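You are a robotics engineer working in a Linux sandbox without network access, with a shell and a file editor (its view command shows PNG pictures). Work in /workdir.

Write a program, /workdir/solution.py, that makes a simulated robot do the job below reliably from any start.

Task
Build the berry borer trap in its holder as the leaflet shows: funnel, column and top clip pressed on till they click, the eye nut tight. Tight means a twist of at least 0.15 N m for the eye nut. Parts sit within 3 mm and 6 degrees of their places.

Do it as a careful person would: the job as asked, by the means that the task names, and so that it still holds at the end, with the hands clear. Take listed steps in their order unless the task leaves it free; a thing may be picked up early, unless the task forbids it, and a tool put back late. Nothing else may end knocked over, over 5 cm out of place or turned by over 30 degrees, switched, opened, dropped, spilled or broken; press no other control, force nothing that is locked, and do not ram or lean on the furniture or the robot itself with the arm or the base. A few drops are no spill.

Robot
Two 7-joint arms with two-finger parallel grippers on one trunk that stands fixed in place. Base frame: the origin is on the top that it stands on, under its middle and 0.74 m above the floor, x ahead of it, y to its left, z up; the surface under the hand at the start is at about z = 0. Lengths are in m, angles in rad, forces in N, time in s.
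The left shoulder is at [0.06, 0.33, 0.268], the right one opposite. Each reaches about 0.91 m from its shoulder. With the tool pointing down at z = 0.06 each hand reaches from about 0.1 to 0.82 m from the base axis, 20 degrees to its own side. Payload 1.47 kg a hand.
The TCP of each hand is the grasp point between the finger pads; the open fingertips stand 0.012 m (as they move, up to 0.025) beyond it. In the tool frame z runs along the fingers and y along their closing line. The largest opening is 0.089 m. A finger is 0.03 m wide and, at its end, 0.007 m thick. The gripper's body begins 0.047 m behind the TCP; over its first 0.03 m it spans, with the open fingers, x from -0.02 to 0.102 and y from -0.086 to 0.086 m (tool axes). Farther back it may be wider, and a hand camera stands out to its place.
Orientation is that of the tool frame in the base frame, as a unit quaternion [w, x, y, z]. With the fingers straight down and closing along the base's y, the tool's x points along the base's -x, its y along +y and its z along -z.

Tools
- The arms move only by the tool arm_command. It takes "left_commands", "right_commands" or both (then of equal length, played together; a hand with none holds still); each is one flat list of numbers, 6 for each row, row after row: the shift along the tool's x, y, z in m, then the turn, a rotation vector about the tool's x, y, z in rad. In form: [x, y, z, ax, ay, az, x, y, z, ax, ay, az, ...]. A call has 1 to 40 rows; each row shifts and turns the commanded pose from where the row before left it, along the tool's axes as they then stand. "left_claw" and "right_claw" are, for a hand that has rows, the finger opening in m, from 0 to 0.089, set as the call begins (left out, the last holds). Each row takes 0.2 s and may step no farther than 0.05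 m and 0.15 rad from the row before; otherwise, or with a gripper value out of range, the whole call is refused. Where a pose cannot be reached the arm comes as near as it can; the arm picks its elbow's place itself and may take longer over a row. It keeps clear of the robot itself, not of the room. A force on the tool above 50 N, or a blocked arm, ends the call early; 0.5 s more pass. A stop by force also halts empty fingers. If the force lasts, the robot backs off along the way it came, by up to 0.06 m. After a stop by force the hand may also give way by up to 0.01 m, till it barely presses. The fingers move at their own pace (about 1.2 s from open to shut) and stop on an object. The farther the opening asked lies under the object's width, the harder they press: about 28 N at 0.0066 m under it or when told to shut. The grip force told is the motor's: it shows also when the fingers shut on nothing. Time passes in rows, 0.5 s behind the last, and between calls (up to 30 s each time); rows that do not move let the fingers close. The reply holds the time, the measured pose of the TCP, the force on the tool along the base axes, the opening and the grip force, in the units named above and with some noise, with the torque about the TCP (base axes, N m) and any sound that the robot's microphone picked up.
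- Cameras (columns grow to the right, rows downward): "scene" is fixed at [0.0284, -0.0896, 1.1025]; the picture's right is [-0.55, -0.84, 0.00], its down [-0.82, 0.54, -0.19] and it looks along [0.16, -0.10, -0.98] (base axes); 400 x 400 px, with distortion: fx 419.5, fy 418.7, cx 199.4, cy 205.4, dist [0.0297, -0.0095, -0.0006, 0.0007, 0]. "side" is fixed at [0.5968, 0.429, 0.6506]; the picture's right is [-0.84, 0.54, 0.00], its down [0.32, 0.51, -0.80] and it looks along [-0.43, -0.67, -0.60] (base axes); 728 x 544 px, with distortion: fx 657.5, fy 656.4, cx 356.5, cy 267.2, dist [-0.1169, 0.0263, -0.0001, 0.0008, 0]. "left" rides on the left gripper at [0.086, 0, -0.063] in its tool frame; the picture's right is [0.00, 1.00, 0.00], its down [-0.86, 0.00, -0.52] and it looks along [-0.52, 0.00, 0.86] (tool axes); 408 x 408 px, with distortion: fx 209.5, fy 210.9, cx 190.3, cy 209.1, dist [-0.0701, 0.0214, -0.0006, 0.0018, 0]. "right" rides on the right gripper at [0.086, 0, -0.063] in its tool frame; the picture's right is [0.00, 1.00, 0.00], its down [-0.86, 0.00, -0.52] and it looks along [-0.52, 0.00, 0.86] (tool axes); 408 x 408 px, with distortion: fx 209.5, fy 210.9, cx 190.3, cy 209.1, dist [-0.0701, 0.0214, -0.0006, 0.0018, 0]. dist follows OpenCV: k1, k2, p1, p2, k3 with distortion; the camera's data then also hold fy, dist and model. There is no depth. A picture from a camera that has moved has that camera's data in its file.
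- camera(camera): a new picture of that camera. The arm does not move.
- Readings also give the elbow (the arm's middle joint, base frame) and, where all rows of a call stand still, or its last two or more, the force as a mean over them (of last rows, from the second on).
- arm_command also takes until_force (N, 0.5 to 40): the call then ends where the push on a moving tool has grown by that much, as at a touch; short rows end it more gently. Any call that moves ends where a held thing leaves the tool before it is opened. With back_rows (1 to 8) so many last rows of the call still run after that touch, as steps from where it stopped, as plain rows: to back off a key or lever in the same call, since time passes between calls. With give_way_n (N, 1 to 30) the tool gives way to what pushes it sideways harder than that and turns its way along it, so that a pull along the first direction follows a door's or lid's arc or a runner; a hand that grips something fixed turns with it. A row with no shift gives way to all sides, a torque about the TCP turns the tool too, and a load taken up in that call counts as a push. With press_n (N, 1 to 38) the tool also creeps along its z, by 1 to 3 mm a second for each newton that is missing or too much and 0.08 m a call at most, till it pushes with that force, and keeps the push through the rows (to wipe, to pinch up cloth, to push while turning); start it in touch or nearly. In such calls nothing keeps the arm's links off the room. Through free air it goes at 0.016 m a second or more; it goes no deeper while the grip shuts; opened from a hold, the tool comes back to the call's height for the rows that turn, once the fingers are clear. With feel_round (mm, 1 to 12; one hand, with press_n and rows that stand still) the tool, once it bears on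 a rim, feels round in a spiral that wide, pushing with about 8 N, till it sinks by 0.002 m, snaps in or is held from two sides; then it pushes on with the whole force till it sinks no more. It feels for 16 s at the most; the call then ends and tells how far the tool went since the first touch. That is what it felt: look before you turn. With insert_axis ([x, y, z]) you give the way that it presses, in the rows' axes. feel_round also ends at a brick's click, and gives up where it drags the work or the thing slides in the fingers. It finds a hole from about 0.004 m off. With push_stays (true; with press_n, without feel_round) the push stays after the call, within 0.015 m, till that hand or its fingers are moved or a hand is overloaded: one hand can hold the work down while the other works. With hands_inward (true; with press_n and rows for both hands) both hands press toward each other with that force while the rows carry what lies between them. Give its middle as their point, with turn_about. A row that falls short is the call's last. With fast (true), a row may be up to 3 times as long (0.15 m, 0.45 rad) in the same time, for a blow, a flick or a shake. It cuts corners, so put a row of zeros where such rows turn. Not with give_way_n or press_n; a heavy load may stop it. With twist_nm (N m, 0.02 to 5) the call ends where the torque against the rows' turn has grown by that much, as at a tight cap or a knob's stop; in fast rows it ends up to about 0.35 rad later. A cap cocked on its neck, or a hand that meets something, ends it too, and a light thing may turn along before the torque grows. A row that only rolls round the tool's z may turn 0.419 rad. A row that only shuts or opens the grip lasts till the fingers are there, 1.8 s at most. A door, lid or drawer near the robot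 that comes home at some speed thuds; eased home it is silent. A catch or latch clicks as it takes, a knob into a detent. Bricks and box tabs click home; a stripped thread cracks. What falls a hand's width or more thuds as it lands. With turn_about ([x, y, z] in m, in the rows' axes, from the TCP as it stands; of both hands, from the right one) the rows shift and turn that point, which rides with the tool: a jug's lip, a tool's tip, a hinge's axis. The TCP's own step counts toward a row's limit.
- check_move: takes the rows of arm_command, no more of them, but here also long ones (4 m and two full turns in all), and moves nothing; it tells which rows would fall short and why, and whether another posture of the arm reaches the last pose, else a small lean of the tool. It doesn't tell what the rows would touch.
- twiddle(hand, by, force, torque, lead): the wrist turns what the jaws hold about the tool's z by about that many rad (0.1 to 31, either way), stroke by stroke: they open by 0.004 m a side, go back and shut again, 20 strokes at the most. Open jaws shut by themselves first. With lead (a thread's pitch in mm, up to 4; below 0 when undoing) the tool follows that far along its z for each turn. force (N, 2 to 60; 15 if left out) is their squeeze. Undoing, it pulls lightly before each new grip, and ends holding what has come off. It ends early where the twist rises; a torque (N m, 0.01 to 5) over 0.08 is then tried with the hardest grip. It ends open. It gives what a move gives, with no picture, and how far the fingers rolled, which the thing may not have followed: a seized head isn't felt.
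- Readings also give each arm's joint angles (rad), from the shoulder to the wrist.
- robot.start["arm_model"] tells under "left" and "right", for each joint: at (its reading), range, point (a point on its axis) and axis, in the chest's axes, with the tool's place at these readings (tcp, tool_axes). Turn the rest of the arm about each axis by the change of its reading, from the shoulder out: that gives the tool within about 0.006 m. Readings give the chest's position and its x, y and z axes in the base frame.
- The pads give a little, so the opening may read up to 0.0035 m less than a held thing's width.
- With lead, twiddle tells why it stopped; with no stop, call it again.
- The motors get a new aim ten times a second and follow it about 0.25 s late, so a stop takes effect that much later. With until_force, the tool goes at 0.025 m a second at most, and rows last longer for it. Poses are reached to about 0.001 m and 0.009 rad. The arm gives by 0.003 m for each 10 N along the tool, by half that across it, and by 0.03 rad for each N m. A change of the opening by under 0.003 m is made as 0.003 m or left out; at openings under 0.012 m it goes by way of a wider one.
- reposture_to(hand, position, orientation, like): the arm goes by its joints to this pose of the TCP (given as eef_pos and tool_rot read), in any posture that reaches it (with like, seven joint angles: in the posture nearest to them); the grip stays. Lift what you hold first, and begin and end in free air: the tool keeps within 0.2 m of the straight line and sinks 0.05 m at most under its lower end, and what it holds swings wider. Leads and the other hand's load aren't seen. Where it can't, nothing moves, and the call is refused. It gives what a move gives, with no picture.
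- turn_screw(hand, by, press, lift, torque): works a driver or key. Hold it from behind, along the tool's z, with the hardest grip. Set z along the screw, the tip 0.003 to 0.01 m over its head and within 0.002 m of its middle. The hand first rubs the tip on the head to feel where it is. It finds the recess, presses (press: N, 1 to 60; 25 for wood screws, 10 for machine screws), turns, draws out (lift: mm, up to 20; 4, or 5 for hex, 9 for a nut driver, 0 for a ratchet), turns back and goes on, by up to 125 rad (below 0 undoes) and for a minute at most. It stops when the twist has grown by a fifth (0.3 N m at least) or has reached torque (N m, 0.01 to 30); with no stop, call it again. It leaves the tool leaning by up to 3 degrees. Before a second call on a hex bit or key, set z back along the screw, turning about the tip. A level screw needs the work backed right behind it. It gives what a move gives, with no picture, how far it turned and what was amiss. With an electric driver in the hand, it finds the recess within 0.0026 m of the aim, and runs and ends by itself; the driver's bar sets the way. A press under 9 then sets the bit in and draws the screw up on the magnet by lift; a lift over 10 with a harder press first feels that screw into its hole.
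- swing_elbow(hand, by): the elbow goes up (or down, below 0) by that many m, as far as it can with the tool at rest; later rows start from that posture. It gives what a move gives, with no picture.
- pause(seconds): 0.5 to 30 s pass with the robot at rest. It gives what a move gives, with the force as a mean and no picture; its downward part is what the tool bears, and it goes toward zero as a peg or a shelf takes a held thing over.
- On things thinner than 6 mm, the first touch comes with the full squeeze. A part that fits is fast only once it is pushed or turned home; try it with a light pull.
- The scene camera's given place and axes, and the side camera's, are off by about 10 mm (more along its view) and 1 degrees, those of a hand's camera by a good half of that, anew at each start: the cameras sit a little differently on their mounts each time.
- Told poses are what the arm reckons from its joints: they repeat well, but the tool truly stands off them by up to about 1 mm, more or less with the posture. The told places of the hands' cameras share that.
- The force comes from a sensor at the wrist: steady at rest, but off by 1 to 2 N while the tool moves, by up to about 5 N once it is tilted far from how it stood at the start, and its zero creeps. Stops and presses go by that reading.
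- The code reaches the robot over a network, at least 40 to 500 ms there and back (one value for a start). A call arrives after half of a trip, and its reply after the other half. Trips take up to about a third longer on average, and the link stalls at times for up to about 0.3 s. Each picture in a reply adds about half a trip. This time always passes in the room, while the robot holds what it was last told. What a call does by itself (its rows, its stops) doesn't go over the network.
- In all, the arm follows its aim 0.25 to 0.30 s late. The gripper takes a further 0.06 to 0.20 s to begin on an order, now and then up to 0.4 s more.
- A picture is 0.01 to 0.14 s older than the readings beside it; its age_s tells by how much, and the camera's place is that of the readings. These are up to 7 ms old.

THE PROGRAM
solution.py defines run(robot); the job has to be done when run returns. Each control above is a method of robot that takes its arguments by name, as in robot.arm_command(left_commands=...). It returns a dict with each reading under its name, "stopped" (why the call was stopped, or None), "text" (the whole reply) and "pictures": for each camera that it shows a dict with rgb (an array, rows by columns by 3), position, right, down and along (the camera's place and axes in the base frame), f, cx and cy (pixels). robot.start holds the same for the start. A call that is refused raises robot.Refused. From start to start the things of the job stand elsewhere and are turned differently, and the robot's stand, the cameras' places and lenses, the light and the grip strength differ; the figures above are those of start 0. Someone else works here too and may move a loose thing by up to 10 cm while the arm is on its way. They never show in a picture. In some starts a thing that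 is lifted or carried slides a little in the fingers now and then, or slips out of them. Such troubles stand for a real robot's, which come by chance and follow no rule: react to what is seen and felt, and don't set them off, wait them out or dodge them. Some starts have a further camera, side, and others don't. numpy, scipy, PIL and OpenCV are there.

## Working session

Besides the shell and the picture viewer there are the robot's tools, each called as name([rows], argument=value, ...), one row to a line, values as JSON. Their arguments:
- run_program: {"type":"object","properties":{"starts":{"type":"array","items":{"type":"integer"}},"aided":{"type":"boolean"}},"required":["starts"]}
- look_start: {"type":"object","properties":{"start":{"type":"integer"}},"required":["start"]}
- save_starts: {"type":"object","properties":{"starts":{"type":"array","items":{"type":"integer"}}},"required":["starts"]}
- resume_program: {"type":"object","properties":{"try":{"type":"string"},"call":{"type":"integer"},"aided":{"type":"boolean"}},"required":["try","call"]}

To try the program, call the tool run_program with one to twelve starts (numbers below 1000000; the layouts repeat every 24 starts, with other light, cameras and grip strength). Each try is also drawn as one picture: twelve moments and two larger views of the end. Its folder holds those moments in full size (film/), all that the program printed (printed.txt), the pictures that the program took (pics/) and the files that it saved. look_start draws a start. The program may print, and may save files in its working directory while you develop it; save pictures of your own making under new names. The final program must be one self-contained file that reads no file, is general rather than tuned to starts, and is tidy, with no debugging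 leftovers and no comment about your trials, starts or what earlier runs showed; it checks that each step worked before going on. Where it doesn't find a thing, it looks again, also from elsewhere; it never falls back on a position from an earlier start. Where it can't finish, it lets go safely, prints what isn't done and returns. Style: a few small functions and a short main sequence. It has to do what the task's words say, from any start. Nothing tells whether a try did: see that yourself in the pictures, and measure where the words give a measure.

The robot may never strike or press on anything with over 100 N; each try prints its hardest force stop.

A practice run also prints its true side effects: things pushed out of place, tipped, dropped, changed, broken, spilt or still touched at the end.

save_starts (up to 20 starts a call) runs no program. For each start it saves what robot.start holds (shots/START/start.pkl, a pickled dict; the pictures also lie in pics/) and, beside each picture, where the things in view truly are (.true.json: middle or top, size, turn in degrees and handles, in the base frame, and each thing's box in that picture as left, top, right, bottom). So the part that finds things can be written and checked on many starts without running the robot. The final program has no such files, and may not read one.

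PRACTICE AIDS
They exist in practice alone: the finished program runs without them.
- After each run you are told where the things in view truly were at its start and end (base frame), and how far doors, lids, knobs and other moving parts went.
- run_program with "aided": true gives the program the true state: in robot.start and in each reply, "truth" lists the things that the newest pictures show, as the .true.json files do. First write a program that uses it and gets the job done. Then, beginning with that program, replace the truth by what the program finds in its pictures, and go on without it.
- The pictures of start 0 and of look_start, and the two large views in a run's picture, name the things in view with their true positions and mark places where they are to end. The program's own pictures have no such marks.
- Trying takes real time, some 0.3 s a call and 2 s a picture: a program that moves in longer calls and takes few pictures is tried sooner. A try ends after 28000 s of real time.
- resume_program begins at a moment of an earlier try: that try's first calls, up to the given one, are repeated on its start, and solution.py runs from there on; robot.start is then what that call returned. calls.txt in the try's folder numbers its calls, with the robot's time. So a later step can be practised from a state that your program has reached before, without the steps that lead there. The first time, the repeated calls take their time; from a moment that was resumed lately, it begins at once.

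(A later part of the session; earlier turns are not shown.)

View /tmp/b.png

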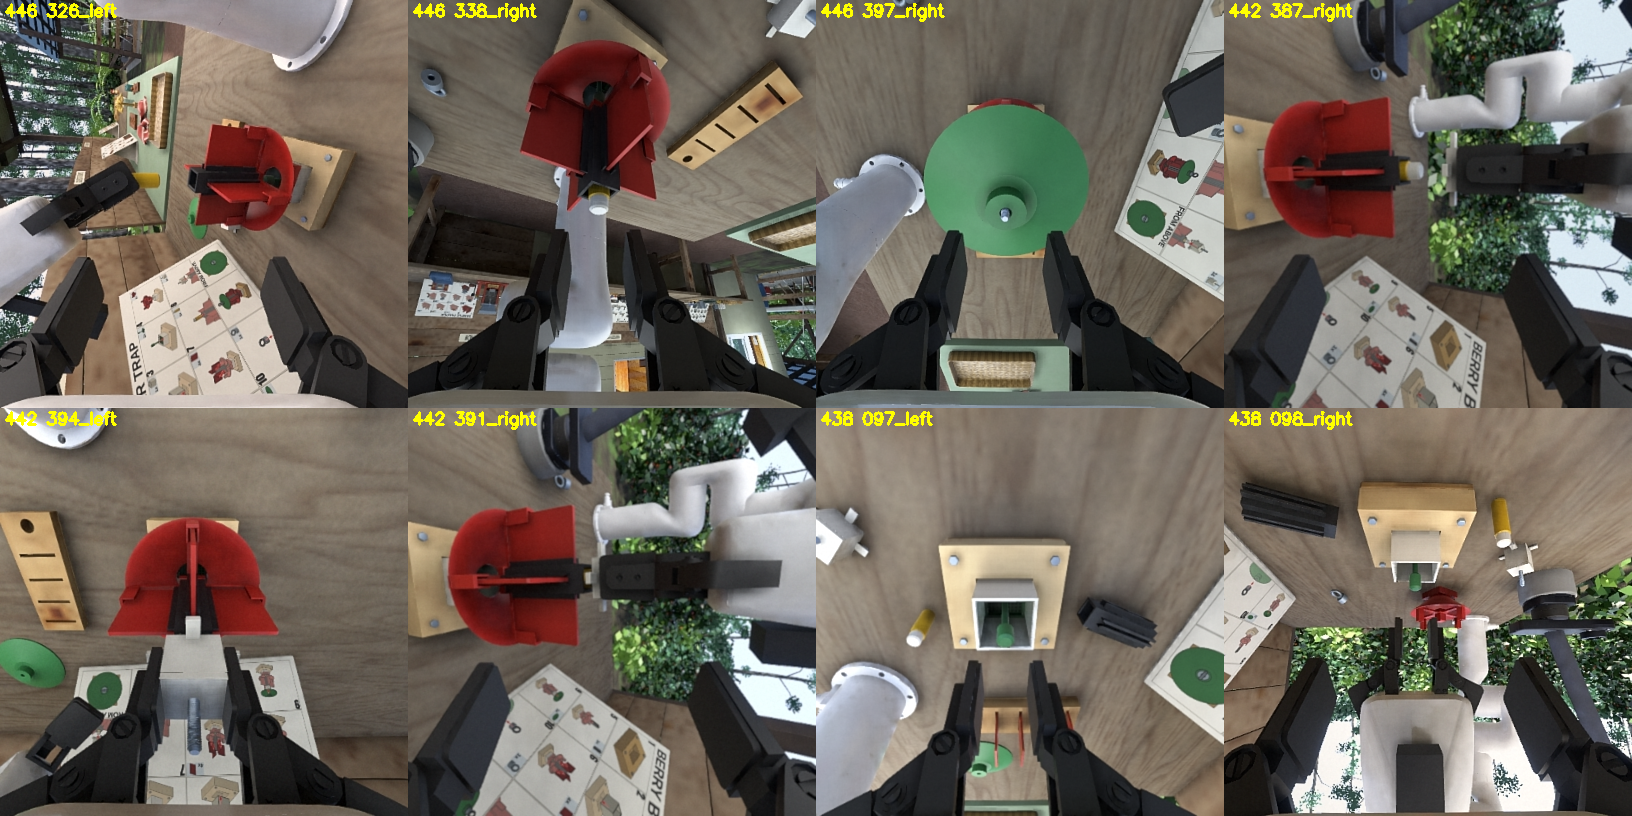

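View /tmp/a.png

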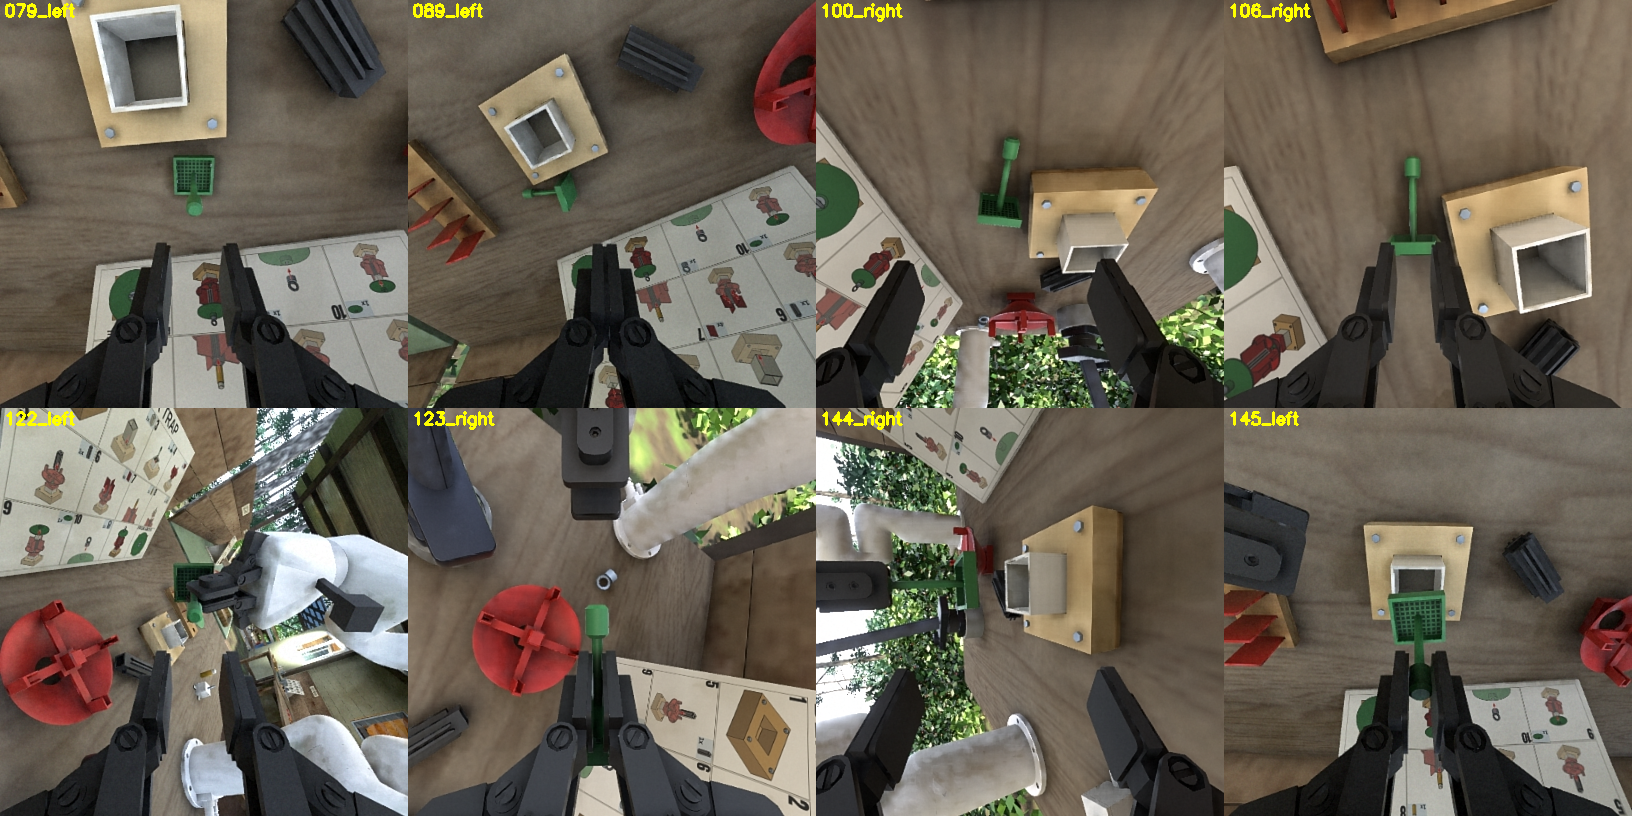

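run_program(starts=[447,448,449,450,451,452,453,454,455,456,457,458])

```text
start 447: the program ran to its end; ended at 911 s after 402 calls; force stops 0; side effects: none; picture: runs/070_start447/film.png
truly, at the start (base frame, m): catch jar middle [0.332, -0.027, 0.031], turned -110.0 degrees; lift strainer middle [0.196, 0.026, 0.039], turned 171.0 degrees; trap vane middle [0.256, -0.404, 0.04], turned -90.0 degrees; trap vane middle [0.292, -0.404, 0.04], turned -90.0 degrees; trap vane middle [0.328, -0.404, 0.04], turned -90.0 degrees; trap vane middle [0.364, -0.404, 0.04], turned -90.0 degrees; lure vial middle [0.388, -0.24, 0.026], turned -129.0 degrees; rain roof middle [0.259, -0.554, 0.016], turned -10.0 degrees; trap funnel middle [0.34, 0.127, 0.038], turned -92.0 degrees; slotted column middle [0.404, -0.508, 0.018], turned -162.0 degrees; top clip middle [0.124, -0.094, 0.029], turned -157.0 degrees; eye nut middle [0.229, -0.047, 0.008], turned 156.0 degrees; leaflet middle [0.588, -0.158, 0.133], turned -84.0 degrees
truly, at the end (base frame, m): catch jar middle [0.268, -0.189, 0.039], turned -92.0 degrees; lift strainer middle [0.269, -0.188, 0.051], turned 178.0 degrees; trap vane middle [0.305, -0.19, 0.146], turned -2.0 degrees; trap vane middle [0.267, -0.226, 0.146], turned -91.0 degrees; trap vane middle [0.23, -0.187, 0.146], turned -2.0 degrees; trap vane middle [0.269, -0.151, 0.146], turned -92.0 degrees; lure vial middle [0.267, -0.189, 0.184], turned -107.0 degrees; rain roof middle [0.267, -0.189, 0.219], turned 55.0 degrees; trap funnel middle [0.268, -0.189, 0.098], turned -92.0 degrees; slotted column middle [0.268, -0.189, 0.153], turned -2.0 degrees; top clip middle [0.268, -0.189, 0.214], turned 178.0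 degrees; eye nut middle [0.268, -0.189, 0.253], turned -138.0 degrees

start 448: the program ran to its end; ended at 1030 s after 465 calls; force stops 0; side effects: none; picture: runs/070_start448/film.png
truly, at the start (base frame, m): catch jar middle [0.339, -0.053, 0.031], turned 170.0 degrees; lift strainer middle [0.39, -0.21, 0.039], turned 120.0 degrees; trap vane middle [0.289, -0.444, 0.04], turned -87.0 degrees; trap vane middle [0.325, -0.442, 0.04], turned -87.0 degrees; trap vane middle [0.361, -0.441, 0.04], turned -87.0 degrees; trap vane middle [0.397, -0.439, 0.04], turned -87.0 degrees; lure vial middle [0.379, -0.139, 0.026], turned -85.0 degrees; rain roof middle [0.272, -0.656, 0.016], turned -37.0 degrees; trap funnel middle [0.137, 0.046, 0.038], turned 6.0 degrees; slotted column middle [0.152, -0.236, 0.018], turned -49.0 degrees; top clip middle [0.233, -0.086, 0.029], turned 115.0 degrees; eye nut middle [0.298, 0.075, 0.008], turned -37.0 degrees; leaflet middle [0.599, -0.229, 0.133], turned -78.0 degrees
truly, at the end (base frame, m): catch jar middle [0.291, -0.229, 0.039], turned -179.0 degrees; lift strainer middle [0.291, -0.229, 0.051], turned 91.0 degrees; trap vane middle [0.328, -0.229, 0.146], turned 1.0 degrees; trap vane middle [0.291, -0.266, 0.146], turned -89.0 degrees; trap vane middle [0.254, -0.229, 0.146], turned 1.0 degrees; trap vane middle [0.29, -0.192, 0.146], turned -89.0 degrees; lure vial middle [0.291, -0.228, 0.184], turned -82.0 degrees; rain roof middle [0.291, -0.228, 0.219], turned 54.0 degrees; trap funnel middle [0.291, -0.229, 0.098], turned 1.0 degrees; slotted column middle [0.291, -0.229, 0.153], turned -179.0 degrees; top clip middle [0.291, -0.229, 0.214], turned 91.0 degrees; eye nut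 middle [0.291, -0.229, 0.253], turned 17.0 degrees
the right hand got no hold of the column
the vane is not where it was
the top clip is not where it was

start 449: the program ran to its end; ended at 969 s after 449 calls; force stops 0; side effects: none; picture: runs/070_start449/film.png
truly, at the start (base frame, m): catch jar middle [0.376, 0.128, 0.031], turned -146.0 degrees; lift strainer middle [0.326, -0.05, 0.039], turned -96.0 degrees; trap vane middle [0.243, -0.387, 0.04], turned -93.0 degrees; trap vane middle [0.279, -0.389, 0.04], turned -93.0 degrees; trap vane middle [0.315, -0.39, 0.04], turned -93.0 degrees; trap vane middle [0.351, -0.392, 0.04], turned -93.0 degrees; lure vial middle [0.193, -0.087, 0.026], turned -66.0 degrees; rain roof middle [0.111, -0.501, 0.016], turned 23.0 degrees; trap funnel middle [0.135, 0.122, 0.038], turned -97.0 degrees; slotted column middle [0.328, -0.28, 0.018], turned 116.0 degrees; top clip middle [0.251, -0.002, 0.029], turned 163.0 degrees; eye nut middle [0.353, 0.211, 0.008], turned 96.0 degrees; leaflet middle [0.57, -0.098, 0.133], turned -83.0 degrees
truly, at the end (base frame, m): catch jar middle [0.264, -0.173, 0.039], turned 176.0 degrees; lift strainer middle [0.265, -0.173, 0.051], turned -95.0 degrees; trap vane middle [0.301, -0.175, 0.146], turned -4.0 degrees; trap vane middle [0.267, -0.136, 0.146], turned 87.0 degrees; trap vane middle [0.228, -0.17, 0.146], turned -3.0 degrees; trap vane middle [0.262, -0.21, 0.146], turned -94.0 degrees; lure vial middle [0.264, -0.172, 0.184], turned -110.0 degrees; rain roof middle [0.264, -0.173, 0.219], turned 107.0 degrees; trap funnel middle [0.264, -0.173, 0.098], turned 176.0 degrees; slotted column middle [0.264, -0.173, 0.153], turned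 86.0 degrees; top clip middle [0.264, -0.173, 0.214], turned 176.0 degrees; eye nut middle [0.264, -0.173, 0.253], turned 129.0 degrees
the column is not where it was

start 450: the program ran to its end; ended at 1027 s after 507 calls; force stops 0; side effects: none; picture: runs/070_start450/film.png
truly, at the start (base frame, m): catch jar middle [0.134, -0.077, 0.031], turned 42.0 degrees; lift strainer middle [0.297, 0.131, 0.039], turned -10.0 degrees; trap vane middle [0.27, -0.287, 0.04], turned -88.0 degrees; trap vane middle [0.306, -0.286, 0.04], turned -88.0 degrees; trap vane middle [0.342, -0.285, 0.04], turned -88.0 degrees; trap vane middle [0.378, -0.284, 0.04], turned -88.0 degrees; lure vial middle [0.374, -0.073, 0.026], turned -30.0 degrees; rain roof middle [0.219, -0.431, 0.016], turned -114.0 degrees; trap funnel middle [0.074, 0.149, 0.038], turned 10.0 degrees; slotted column middle [0.511, -0.269, 0.018], turned 115.0 degrees; top clip middle [0.242, -0.179, 0.029], turned -163.0 degrees; eye nut middle [0.318, 0.022, 0.008], turned 70.0 degrees; leaflet middle [0.569, 0.046, 0.133], turned -93.0 degrees
truly, at the end (base frame, m): catch jar middle [0.275, -0.071, 0.039], turned 91.0 degrees; lift strainer middle [0.275, -0.072, 0.051], turned 0.0 degrees; trap vane middle [0.276, -0.109, 0.146], turned -89.0 degrees; trap vane middle [0.239, -0.072, 0.146], turned 0.0 degrees; trap vane middle [0.275, -0.034, 0.146], turned -89.0 degrees; trap vane middle [0.313, -0.071, 0.146], turned 1.0 degrees; lure vial middle [0.276, -0.072, 0.184], turned -55.0 degrees; rain roof middle [0.276, -0.071, 0.219], turned -157.0 degrees; trap funnel middle [0.275, -0.071, 0.098], turned 1.0 degrees; slotted column middle [0.275, -0.071,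 0.153], turned 91.0 degrees; top clip middle [0.275, -0.071, 0.214], turned -179.0 degrees; eye nut middle [0.275, -0.071, 0.253], turned -163.0 degrees
the funnel is not where it was
the vane is not where it was
the left hand got no hold of the vane
the vane was moved into the open

start 451: the program ran to its end; ended at 913 s after 446 calls; force stops 0; side effects: none; picture: runs/070_start451/film.png
truly, at the start (base frame, m): catch jar middle [0.423, -0.217, 0.031], turned -54.0 degrees; lift strainer middle [0.141, -0.089, 0.039], turned -77.0 degrees; trap vane middle [0.496, -0.303, 0.04], turned -39.0 degrees; trap vane middle [0.519, -0.275, 0.04], turned -39.0 degrees; trap vane middle [0.541, -0.247, 0.04], turned -39.0 degrees; trap vane middle [0.564, -0.219, 0.04], turned -39.0 degrees; lure vial middle [0.57, -0.159, 0.026], turned 142.0 degrees; rain roof middle [0.433, -0.41, 0.016], turned 28.0 degrees; trap funnel middle [0.07, 0.126, 0.038], turned 125.0 degrees; slotted column middle [0.472, -0.115, 0.018], turned 20.0 degrees; top clip middle [0.691, -0.337, 0.029], turned -160.0 degrees; eye nut middle [0.356, -0.046, 0.008], turned -60.0 degrees; leaflet middle [0.524, 0.063, 0.133], turned -40.0 degrees
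truly, at the end (base frame, m): catch jar middle [0.335, -0.16, 0.039], turned -41.0 degrees; lift strainer middle [0.336, -0.161, 0.051], turned -41.0 degrees; trap vane middle [0.359, -0.132, 0.146], turned 50.0 degrees; trap vane middle [0.306, -0.136, 0.146], turned -41.0 degrees; trap vane middle [0.311, -0.189, 0.146], turned 50.0 degrees; trap vane middle [0.364, -0.185, 0.146], turned -40.0 degrees; lure vial middle [0.335, -0.161, 0.184], turned 150.0 degrees; rain roof middle [0.336, -0.161, 0.219], turned 58.0 degrees; trap funnel middle [0.335, -0.16, 0.098], turned 50.0 degrees; slotted column middle [0.335, -0.16, 0.153], turned 140.0 degrees; top clip middle [0.335, -0.16, 0.214], turned -130.0 degrees; eye nut middle [0.335, -0.16, 0.253], turned 75.0 degrees; leaflet middle [0.524, 0.063, 0.133], turned -40.0 degrees
the right hand got no hold of the eye nut

start 452: the program ran to its end; ended at 810 s after 430 calls; force stops 0; side effects: none; picture: runs/070_start452/film.png
truly, at the start (base frame, m): catch jar middle [0.202, -0.062, 0.031], turned 160.0 degrees; lift strainer middle [0.447, -0.28, 0.039], turned -103.0 degrees; trap vane middle [0.273, -0.467, 0.04], turned -92.0 degrees; trap vane middle [0.309, -0.469, 0.04], turned -92.0 degrees; trap vane middle [0.345, -0.47, 0.04], turned -92.0 degrees; trap vane middle [0.381, -0.471, 0.04], turned -92.0 degrees; lure vial middle [0.356, -0.251, 0.026], turned -158.0 degrees; rain roof middle [0.268, -0.636, 0.016], turned -87.0 degrees; trap funnel middle [0.324, 0.086, 0.038], turned -83.0 degrees; slotted column middle [0.422, -0.149, 0.018], turned 25.0 degrees; top clip middle [0.412, -0.355, 0.029], turned -22.0 degrees; eye nut middle [0.402, -0.066, 0.008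], turned 70.0 degrees; leaflet middle [0.626, -0.335, 0.133], turned -86.0 degrees
truly, at the end (base frame, m): catch jar middle [0.291, -0.253, 0.039], turned 176.0 degrees; lift strainer middle [0.291, -0.253, 0.051], turned -93.0 degrees; trap vane middle [0.293, -0.216, 0.146], turned 86.0 degrees; trap vane middle [0.328, -0.255, 0.146], turned 177.0 degrees; trap vane middle [0.289, -0.29, 0.146], turned -94.0 degrees; trap vane middle [0.254, -0.25, 0.146], turned -4.0 degrees; lure vial middle [0.291, -0.253, 0.184], turned 91.0 degrees; rain roof middle [0.291, -0.252, 0.219], turned -6.0 degrees; trap funnel middle [0.291, -0.253, 0.098], turned -94.0 degrees; slotted column middle [0.291, -0.253, 0.153], turned -94.0 degrees; top clip middle [0.291, -0.253, 0.214], turned -4.0 degrees; eye nut middle [0.291, -0.253, 0.253], turned 104.0 degrees

start 453: the program ran to its end; ended at 968 s after 414 calls; force stops 0; side effects: none; picture: runs/070_start453/film.png
truly, at the start (base frame, m): catch jar middle [0.404, -0.216, 0.031], turned 92.0 degrees; lift strainer middle [0.215, -0.078, 0.039], turned 106.0 degrees; trap vane middle [0.71, -0.064, 0.04], turned -3.0 degrees; trap vane middle [0.712, -0.028, 0.04], turned -3.0 degrees; trap vane middle [0.714, 0.008, 0.04], turned -3.0 degrees; trap vane middle [0.716, 0.044, 0.04], turned -3.0 degrees; lure vial middle [0.38, -0.043, 0.026], turned 167.0 degrees; rain roof middle [0.868, -0.231, 0.016], turned -103.0 degrees; trap funnel middle [0.265, 0.169, 0.038], turned 79.0 degrees; slotted column middle [0.7, -0.186, 0.018], turned -20.0 degrees; top clip middle [0.42, -0.141, 0.029], turned -92.0 degrees; eye nut middle [0.049, -0.192, 0.008], turned 8.0 degrees; leaflet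 middle [0.624, 0.211, 0.133], turned -11.0 degrees
truly, at the end (base frame, m): catch jar middle [0.496, -0.042, 0.039], turned 85.0 degrees; lift strainer middle [0.496, -0.042, 0.051], turned 86.0 degrees; trap vane middle [0.459, -0.04, 0.146], turned -4.0 degrees; trap vane middle [0.493, -0.08, 0.146], turned 85.0 degrees; trap vane middle [0.533, -0.045, 0.146], turned 176.0 degrees; trap vane middle [0.499, -0.005, 0.146], turned -94.0 degrees; lure vial middle [0.495, -0.042, 0.184], turned 170.0 degrees; rain roof middle [0.496, -0.042, 0.219], turned -163.0 degrees; trap funnel middle [0.496, -0.042, 0.098], turned 85.0 degrees; slotted column middle [0.496, -0.042, 0.153], turned -95.0 degrees; top clip middle [0.496, -0.042, 0.214], turned -95.0 degrees; eye nut middle [0.496, -0.042, 0.253], turned 130.0 degrees; leaflet middle [0.624, 0.211, 0.133], turned -11.0 degrees

start 454: the program ran to its end; ended at 960 s after 428 calls; force stops 0; side effects: none; picture: runs/070_start454/film.png
truly, at the start (base frame, m): catch jar middle [0.128, -0.036, 0.031], turned 60.0 degrees; lift strainer middle [0.247, -0.038, 0.039], turned 142.0 degrees; trap vane middle [0.276, -0.362, 0.04], turned -83.0 degrees; trap vane middle [0.311, -0.357, 0.04], turned -83.0 degrees; trap vane middle [0.347, -0.353, 0.04], turned -83.0 degrees; trap vane middle [0.383, -0.349, 0.04], turned -83.0 degrees; lure vial middle [0.189, -0.28, 0.026], turned -90.0 degrees; rain roof middle [0.512, -0.432, 0.016], turned -3.0 degrees; trap funnel middle [0.191, 0.122, 0.038], turned 11.0 degrees; slotted column middle [0.359, -0.225, 0.018], turned -69.0 degrees; top clip middle [0.208, -0.487, 0.029], turned -29.0 degrees; eye nut middle [0.314,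 0.049, 0.008], turned -87.0 degrees; leaflet middle [0.559, -0.022, 0.133], turned -68.0 degrees
truly, at the end (base frame, m): catch jar middle [0.262, -0.147, 0.039], turned 95.0 degrees; lift strainer middle [0.262, -0.147, 0.051], turned -176.0 degrees; trap vane middle [0.225, -0.15, 0.146], turned 5.0 degrees; trap vane middle [0.265, -0.183, 0.146], turned -85.0 degrees; trap vane middle [0.299, -0.144, 0.146], turned 5.0 degrees; trap vane middle [0.259, -0.11, 0.146], turned -85.0 degrees; lure vial middle [0.262, -0.148, 0.184], turned -98.0 degrees; rain roof middle [0.262, -0.147, 0.219], turned 64.0 degrees; trap funnel middle [0.262, -0.147, 0.098], turned 5.0 degrees; slotted column middle [0.262, -0.147, 0.153], turned -85.0 degrees; eye nut middle [0.262, -0.147, 0.253], turned 55.0 degrees
the lift strainer is not where it was

start 455: the program ran to its end; ended at 793 s after 409 calls; force stops 0; side effects: none; picture: runs/070_start455/film.png
truly, at the start (base frame, m): catch jar middle [0.089, 0.05, 0.031], turned 160.0 degrees; lift strainer middle [0.102, -0.182, 0.039], turned 14.0 degrees; trap vane middle [0.279, -0.355, 0.04], turned -86.0 degrees; trap vane middle [0.315, -0.353, 0.04], turned -86.0 degrees; trap vane middle [0.351, -0.351, 0.04], turned -86.0 degrees; trap vane middle [0.387, -0.348, 0.04], turned -86.0 degrees; lure vial middle [0.244, -0.06, 0.026], turned 163.0 degrees; rain roof middle [0.29, -0.555, 0.016], turned -96.0 degrees; trap funnel middle [0.338, 0.111, 0.038], turned -79.0 degrees; slotted column middle [0.401, -0.065, 0.018], turned 83.0 degrees; top clip middle [0.372, -0.247, 0.029], turned -34.0 degrees; eye nut middle [0.193, 0.069, 0.008], turned -90.0 degrees; leaflet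 middle [0.593, -0.091, 0.133], turned -99.0 degrees
truly, at the end (base frame, m): catch jar middle [0.276, -0.14, 0.039], turned -178.0 degrees; lift strainer middle [0.275, -0.141, 0.051], turned 2.0 degrees; trap vane middle [0.314, -0.139, 0.146], turned -178.0 degrees; trap vane middle [0.275, -0.103, 0.146], turned -88.0 degrees; trap vane middle [0.239, -0.142, 0.146], turned 3.0 degrees; trap vane middle [0.278, -0.177, 0.146], turned -88.0 degrees; lure vial middle [0.276, -0.14, 0.184], turned 138.0 degrees; rain roof middle [0.276, -0.14, 0.219], turned -26.0 degrees; trap funnel middle [0.276, -0.14, 0.098], turned -88.0 degrees; slotted column middle [0.276, -0.14, 0.153], turned 93.0 degrees; top clip middle [0.276, -0.14, 0.214], turned 3.0 degrees; eye nut middle [0.276, -0.14, 0.253], turned 66.0 degrees

start 456: the program ran to its end; ended at 898 s after 492 calls; force stops 0; side effects: none; picture: runs/070_start456/film.png
truly, at the start (base frame, m): catch jar middle [0.076, -0.177, 0.031], turned -82.0 degrees; lift strainer middle [0.363, -0.137, 0.039], turned -136.0 degrees; trap vane middle [0.261, -0.43, 0.04], turned -92.0 degrees; trap vane middle [0.297, -0.431, 0.04], turned -92.0 degrees; trap vane middle [0.333, -0.432, 0.04], turned -92.0 degrees; trap vane middle [0.369, -0.434, 0.04], turned -92.0 degrees; lure vial middle [0.215, -0.116, 0.026], turned -127.0 degrees; rain roof middle [0.27, -0.628, 0.016], turned 155.0 degrees; trap funnel middle [0.296, 0.083, 0.038], turned 99.0 degrees; slotted column middle [0.392, -0.321, 0.018], turned 104.0 degrees; top clip middle [0.189, -0.304, 0.029], turned -143.0 degrees; eye nut middle [0.247, -0.065, 0.008], turned 54.0 degrees; leaflet middle [0.579, -0.318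, 0.133], turned -103.0 degrees
truly, at the end (base frame, m): catch jar middle [0.28, -0.215, 0.039], turned -94.0 degrees; lift strainer middle [0.28, -0.215, 0.051], turned -94.0 degrees; trap vane middle [0.317, -0.218, 0.146], turned -4.0 degrees; trap vane middle [0.283, -0.178, 0.146], turned 86.0 degrees; trap vane middle [0.243, -0.213, 0.146], turned -3.0 degrees; trap vane middle [0.278, -0.252, 0.146], turned -94.0 degrees; lure vial middle [0.281, -0.215, 0.184], turned -158.0 degrees; rain roof middle [0.28, -0.215, 0.219], turned -125.0 degrees; trap funnel middle [0.28, -0.215, 0.098], turned 86.0 degrees; slotted column middle [0.28, -0.215, 0.153], turned 86.0 degrees; top clip middle [0.28, -0.215, 0.214], turned 176.0 degrees; eye nut middle [0.28, -0.215, 0.253], turned 106.0 degrees
the lift strainer is not where it was
the vane is not where it was

start 457: the program ran to its end; ended at 1103 s after 518 calls; force stops 0; side effects: none; picture: runs/070_start457/film.png
truly, at the start (base frame, m): catch jar middle [0.177, 0.011, 0.031], turned -22.0 degrees; lift strainer middle [0.057, 0.216, 0.039], turned 144.0 degrees; trap vane middle [0.307, -0.252, 0.04], turned -87.0 degrees; trap vane middle [0.343, -0.25, 0.04], turned -87.0 degrees; trap vane middle [0.379, -0.249, 0.04], turned -87.0 degrees; trap vane middle [0.415, -0.247, 0.04], turned -87.0 degrees; lure vial middle [0.241, -0.018, 0.026], turned 30.0 degrees; rain roof middle [0.307, -0.48, 0.016], turned 66.0 degrees; trap funnel middle [0.387, 0.308, 0.038], turned -46.0 degrees; slotted column middle [0.444, -0.117, 0.018], turned 145.0 degrees; top clip middle [0.262, -0.15, 0.029], turned -2.0 degrees; eye nut middle [0.391, 0.028, 0.008], turned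 109.0 degrees; leaflet middle [0.636, -0.017, 0.133], turned -79.0 degrees
truly, at the end (base frame, m): catch jar middle [0.307, -0.037, 0.039], turned 1.0 degrees; lift strainer middle [0.308, -0.037, 0.051], turned 1.0 degrees; trap vane middle [0.307, 0.001, 0.146], turned -88.0 degrees; trap vane middle [0.345, -0.036, 0.146], turned 1.0 degrees; trap vane middle [0.308, -0.074, 0.146], turned -89.0 degrees; trap vane middle [0.27, -0.037, 0.146], turned 1.0 degrees; lure vial middle [0.307, -0.037, 0.184], turned 92.0 degrees; rain roof middle [0.307, -0.037, 0.219], turned 151.0 degrees; trap funnel middle [0.307, -0.037, 0.098], turned -89.0 degrees; slotted column middle [0.307, -0.037, 0.153], turned 91.0 degrees; top clip middle [0.307, -0.037, 0.214], turned 1.0 degrees; eye nut middle [0.307, -0.037, 0.253], turned 50.0 degrees
the column is not where it was
the top clip is not where it was
the eye nut is not where it was

start 458: the program ran to its end; ended at 823 s after 441 calls; force stops 0; side effects: none; picture: runs/070_start458/film.png
truly, at the start (base frame, m): catch jar middle [0.054, 0.123, 0.031], turned -124.0 degrees; lift strainer middle [0.231, -0.133, 0.039], turned -46.0 degrees; trap vane middle [0.271, -0.454, 0.04], turned -91.0 degrees; trap vane middle [0.307, -0.454, 0.04], turned -91.0 degrees; trap vane middle [0.343, -0.455, 0.04], turned -91.0 degrees; trap vane middle [0.379, -0.456, 0.04], turned -91.0 degrees; lure vial middle [0.222, -0.247, 0.026], turned 33.0 degrees; rain roof middle [0.307, -0.609, 0.016], turned 71.0 degrees; trap funnel middle [0.374, 0.024, 0.038], turned -143.0 degrees; slotted column middle [0.386, -0.335, 0.018], turned -73.0 degrees; top clip middle [0.41, -0.201,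 0.029], turned -16.0 degrees; eye nut middle [0.085, 0.03, 0.008], turned 1.0 degrees; leaflet middle [0.599, -0.317, 0.133], turned -83.0 degrees
truly, at the end (base frame, m): catch jar middle [0.287, -0.239, 0.039], turned -92.0 degrees; lift strainer middle [0.287, -0.24, 0.051], turned -3.0 degrees; trap vane middle [0.289, -0.202, 0.146], turned 87.0 degrees; trap vane middle [0.325, -0.241, 0.146], turned 178.0 degrees; trap vane middle [0.286, -0.276, 0.146], turned -92.0 degrees; trap vane middle [0.251, -0.237, 0.146], turned -2.0 degrees; lure vial middle [0.287, -0.238, 0.184], turned 20.0 degrees; rain roof middle [0.287, -0.239, 0.219], turned 131.0 degrees; trap funnel middle [0.287, -0.239, 0.098], turned 178.0 degrees; slotted column middle [0.287, -0.239, 0.153], turned -93.0 degrees; top clip middle [0.287, -0.239, 0.214], turned 178.0 degrees; eye nut middle [0.287, -0.239, 0.253], turned 100.0 degrees
```

```bash
cd /workdir; cmp solution.py runs/070_start458/solution.py && cmp solution.py runs/069_start435/solution.py && echo same file
echo "tries with printed trouble:"; for d in runs/069_* runs/070_*; do grep -q . $d/printed.txt && echo -n "${d##*start} "; done; echo
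grep -l "Stopped\|tight\|click\|apart" runs/069_*/printed.txt runs/070_*/printed.txt
echo "screw() unchanged since traced run:"; diff <(sed -n '/^def screw/,/^def is_seated/p' old/src_068/g_job.py) <(sed -n '/^def screw/,/^def is_seated/p' solution.py) && echo yes
for d in runs/068_*; do grep twist_nm $d/trace.txt | tail -1 | grep -o " T\[[^]]*\]" | tr '\n' ' '; done; echo
grep -n -i "#.*\(start \|trial\|run \|debug\|todo\)" solution.py
python3 - <<'EOF'
import cv2,glob,numpy as np
fs=sorted(glob.glob('runs/070_start454/pics/*.png')); ims=[]
for f in [fs[i] for i in (-26,-23,-22,-19,-17,-16,-12,-2)]:
    im=cv2.imread(f); cv2.putText(im,f.split('/')[-1][:-4],(4,16),0,0.55,(0,255,255),2); ims.append(im)
cv2.imwrite('/tmp/b.png',np.vstack([np.hstack(ims[:4]),np.hstack(ims[4:])]))
EOF
```

```text
same file
tries with printed trouble:
435 436 439 440 442 445 448 449 450 451 454 456 457 
screw() unchanged since traced run:
yes
 T[-0.18, -0.05, 0.02]  T[0.0, -0.05, 0.02]  T[0.06, 0.21, 0.0]  T[0.07, -0.03, 0.01]  T[-0.02, 0.16, -0.01]  T[0.01, 0.05, 0.05]  T[0.1, 0.01, 0.02]  T[-0.07, -0.02, 0.0]  T[-0.09, 0.12, 0.02]  T[-0.11, -0.02, -0.02]  T[0.01, -0.01, 0.04]  T[0.04, 0.01, 0.01] 
```

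View /tmp/b.png

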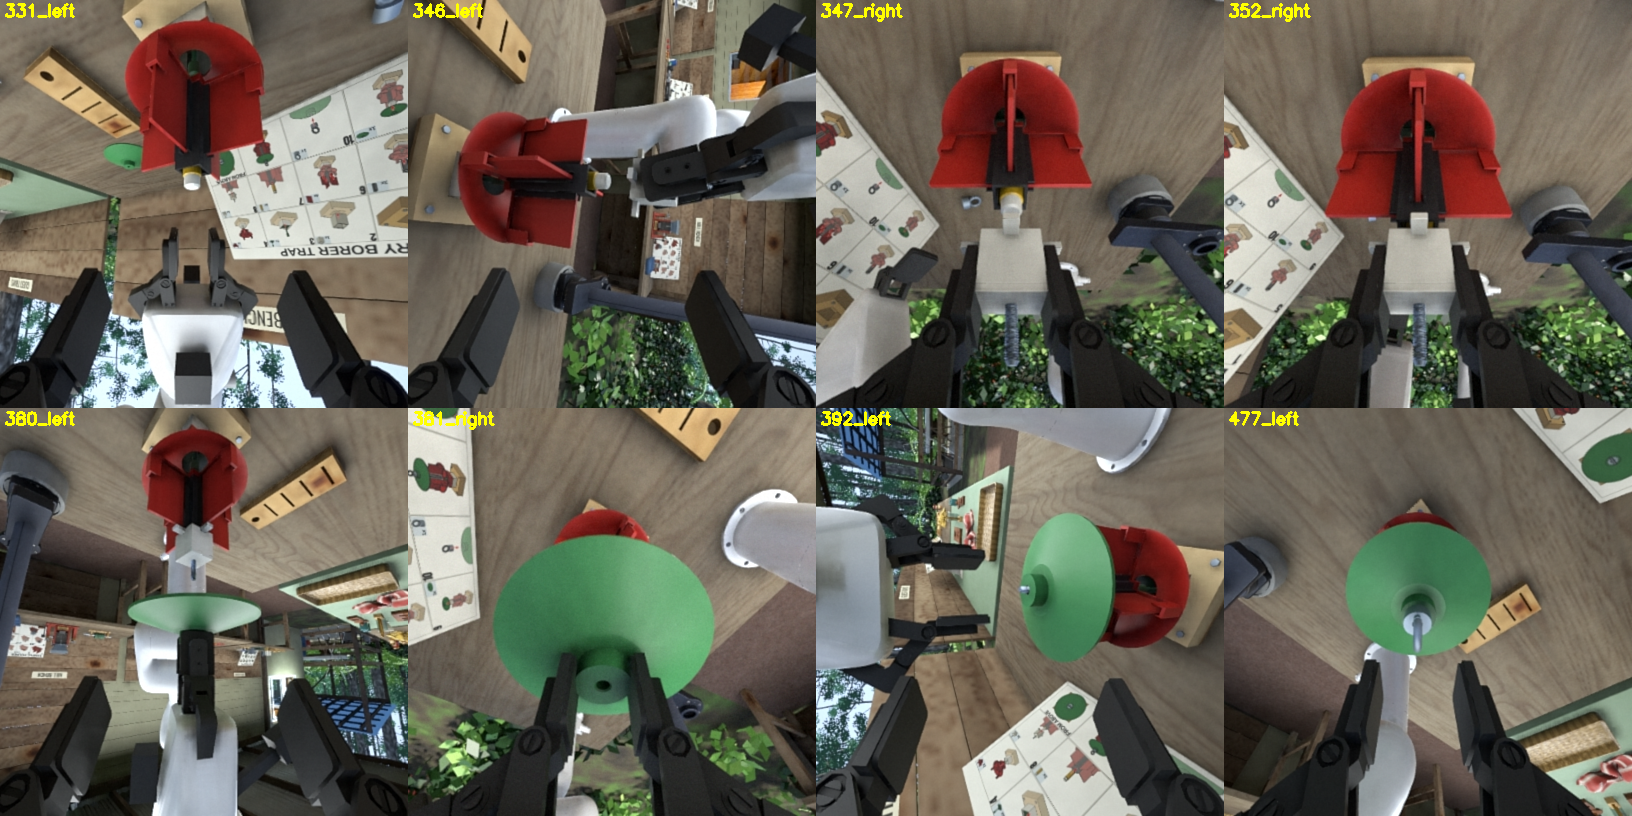

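```bash
cd /workdir; grep "screw" runs/068_start430/trace.txt | tail -9 | cut -c1-420; echo; for d in runs/068_*; do echo -n "$(grep -c twist_nm $d/trace.txt) "; grep twist_nm $d/trace.txt | tail -1 | sed 's/.* T\[/T[/' | cut -c1-220; done; grep -l "twist_nm\|twiddl" runs/0[0-2]*/*.txt | head -20
```

```text
409 arm_co L screw>open {'left_claw': 0.0} t868 p[263.3, -145.9, 277.7] w5.9 F[-0.1, 0.5, -0.1] 
410 arm_co L screw>roll {'twist_nm': 0.22, 'rows': '32:[0.0, 0.3, 1.6][0.0, 0.0, 180.1]'} t875 p[262.4, -145.7, 277.3] w5.9 F[0.7, 0.5, 0.0] T[0.07, -0.22, 0.01] 
411 arm_co L screw>open {'left_claw': 0.04} t877 p[262.5, -146.0, 277.3] w40.0 F[0.0, 0.1, -0.2] 
412 arm_co L screw>roll {'rows': '8:[0.4, -0.2, 1.0][0.0, 0.0, -179.9]'} t879 p[263.0, -146.6, 277.0] w40.0 F[0.1, 0.5, -0.4] 
413 arm_co L screw>open {'left_claw': 0.0} t881 p[263.9, -146.4, 276.6] w5.9 F[-0.3, 0.4, -0.2] 
414 arm_co L screw>roll {'twist_nm': 0.22, 'rows': '32:[-0.2, 0.1, 0.8][0.0, 0.0, 179.9]'} t888 p[263.7, -146.1, 276.4] w5.9 F[-0.2, -0.1, -0.3] T[-0.03, -0.06, -0.01] stopped in row 32 (left hand): the torque grew by the amount asked; the commanded pose is now the measured one
415 arm_co L screw>roll {'twist_nm': 0.22, 'rows': '16:[-0.0, 0.0, 0.0][0.0, 0.0, 17.2]'} t890 p[263.6, -146.1, 276.3] w5.9 F[-0.2, 0.1, -0.3] T[-0.07, -0.02, 0.0] stopped in row 3 (left hand): the torque grew by the amount asked; the commanded pose is now the measured one
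416 arm_co L screw>open {'left_claw': 0.04} t891 p[263.6, -146.1, 276.3] w40.0 F[0.0, 0.5, -0.3] 
417 arm_co L screw>move {'rows': '2:[0.2, 0.2, -50.0][0.0, 0.0, 0.0]'} t893 p[263.6, -146.0, 325.9] w40.0 F[0.0, 0.1, -0.4] 

10 T[-0.18, -0.05, 0.02] stopped in row 4 (right hand): the torque grew by the amount asked; the commanded pose is now the measured one
9 T[0.0, -0.05, 0.02] stopped in row 4 (right hand): the torque grew by the amount asked; the commanded pose is now the measured one
9 T[0.06, 0.21, 0.0] stopped in row 4 (right hand): the torque grew by the amount asked; the commanded pose is now the measured one
10 T[0.07, -0.03, 0.01] stopped in row 5 (right hand): the torque grew by the amount asked; the commanded pose is now the measured one
10 T[-0.02, 0.16, -0.01] stopped in row 3 (right hand): the torque grew by the amount asked; the commanded pose is now the measured one
9 T[0.01, 0.05, 0.05] stopped in row 4 (right hand): the torque grew by the amount asked; the commanded pose is now the measured one
10 T[0.1, 0.01, 0.02] stopped in row 4 (right hand): the torque grew by the amount asked; the commanded pose is now the measured one
9 T[-0.07, -0.02, 0.0] stopped in row 3 (left hand): the torque grew by the amount asked; the commanded pose is now the measured one
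10 T[-0.09, 0.12, 0.02] stopped in row 4 (left hand): the torque grew by the amount asked; the commanded pose is now the measured one
10 T[-0.11, -0.02, -0.02] stopped in row 4 (right hand): the torque grew by the amount asked; the commanded pose is now the measured one
10 T[0.01, -0.01, 0.04] stopped in row 4 (right hand): the torque grew by the amount asked; the commanded pose is now the measured one
10 T[0.04, 0.01, 0.01] stopped in row 4 (left hand): the torque grew by the amount asked; the commanded pose is now the measured one
runs/025_start3/trace.txt
runs/026_start0/trace.txt
runs/026_start1/trace.txt
runs/026_start2/trace.txt
runs/026_start5/trace.txt
runs/026_start8/trace.txt
runs/029_start103/trace.txt
runs/029_start104/trace.txt
runs/029_start105/trace.txt
runs/029_start108/trace.txt
runs/029_start109/trace.txt
runs/029_start110/trace.txt
runs/029_start111/trace.txt
runs/029_start112/trace.txt
runs/029_start5/trace.txt
```

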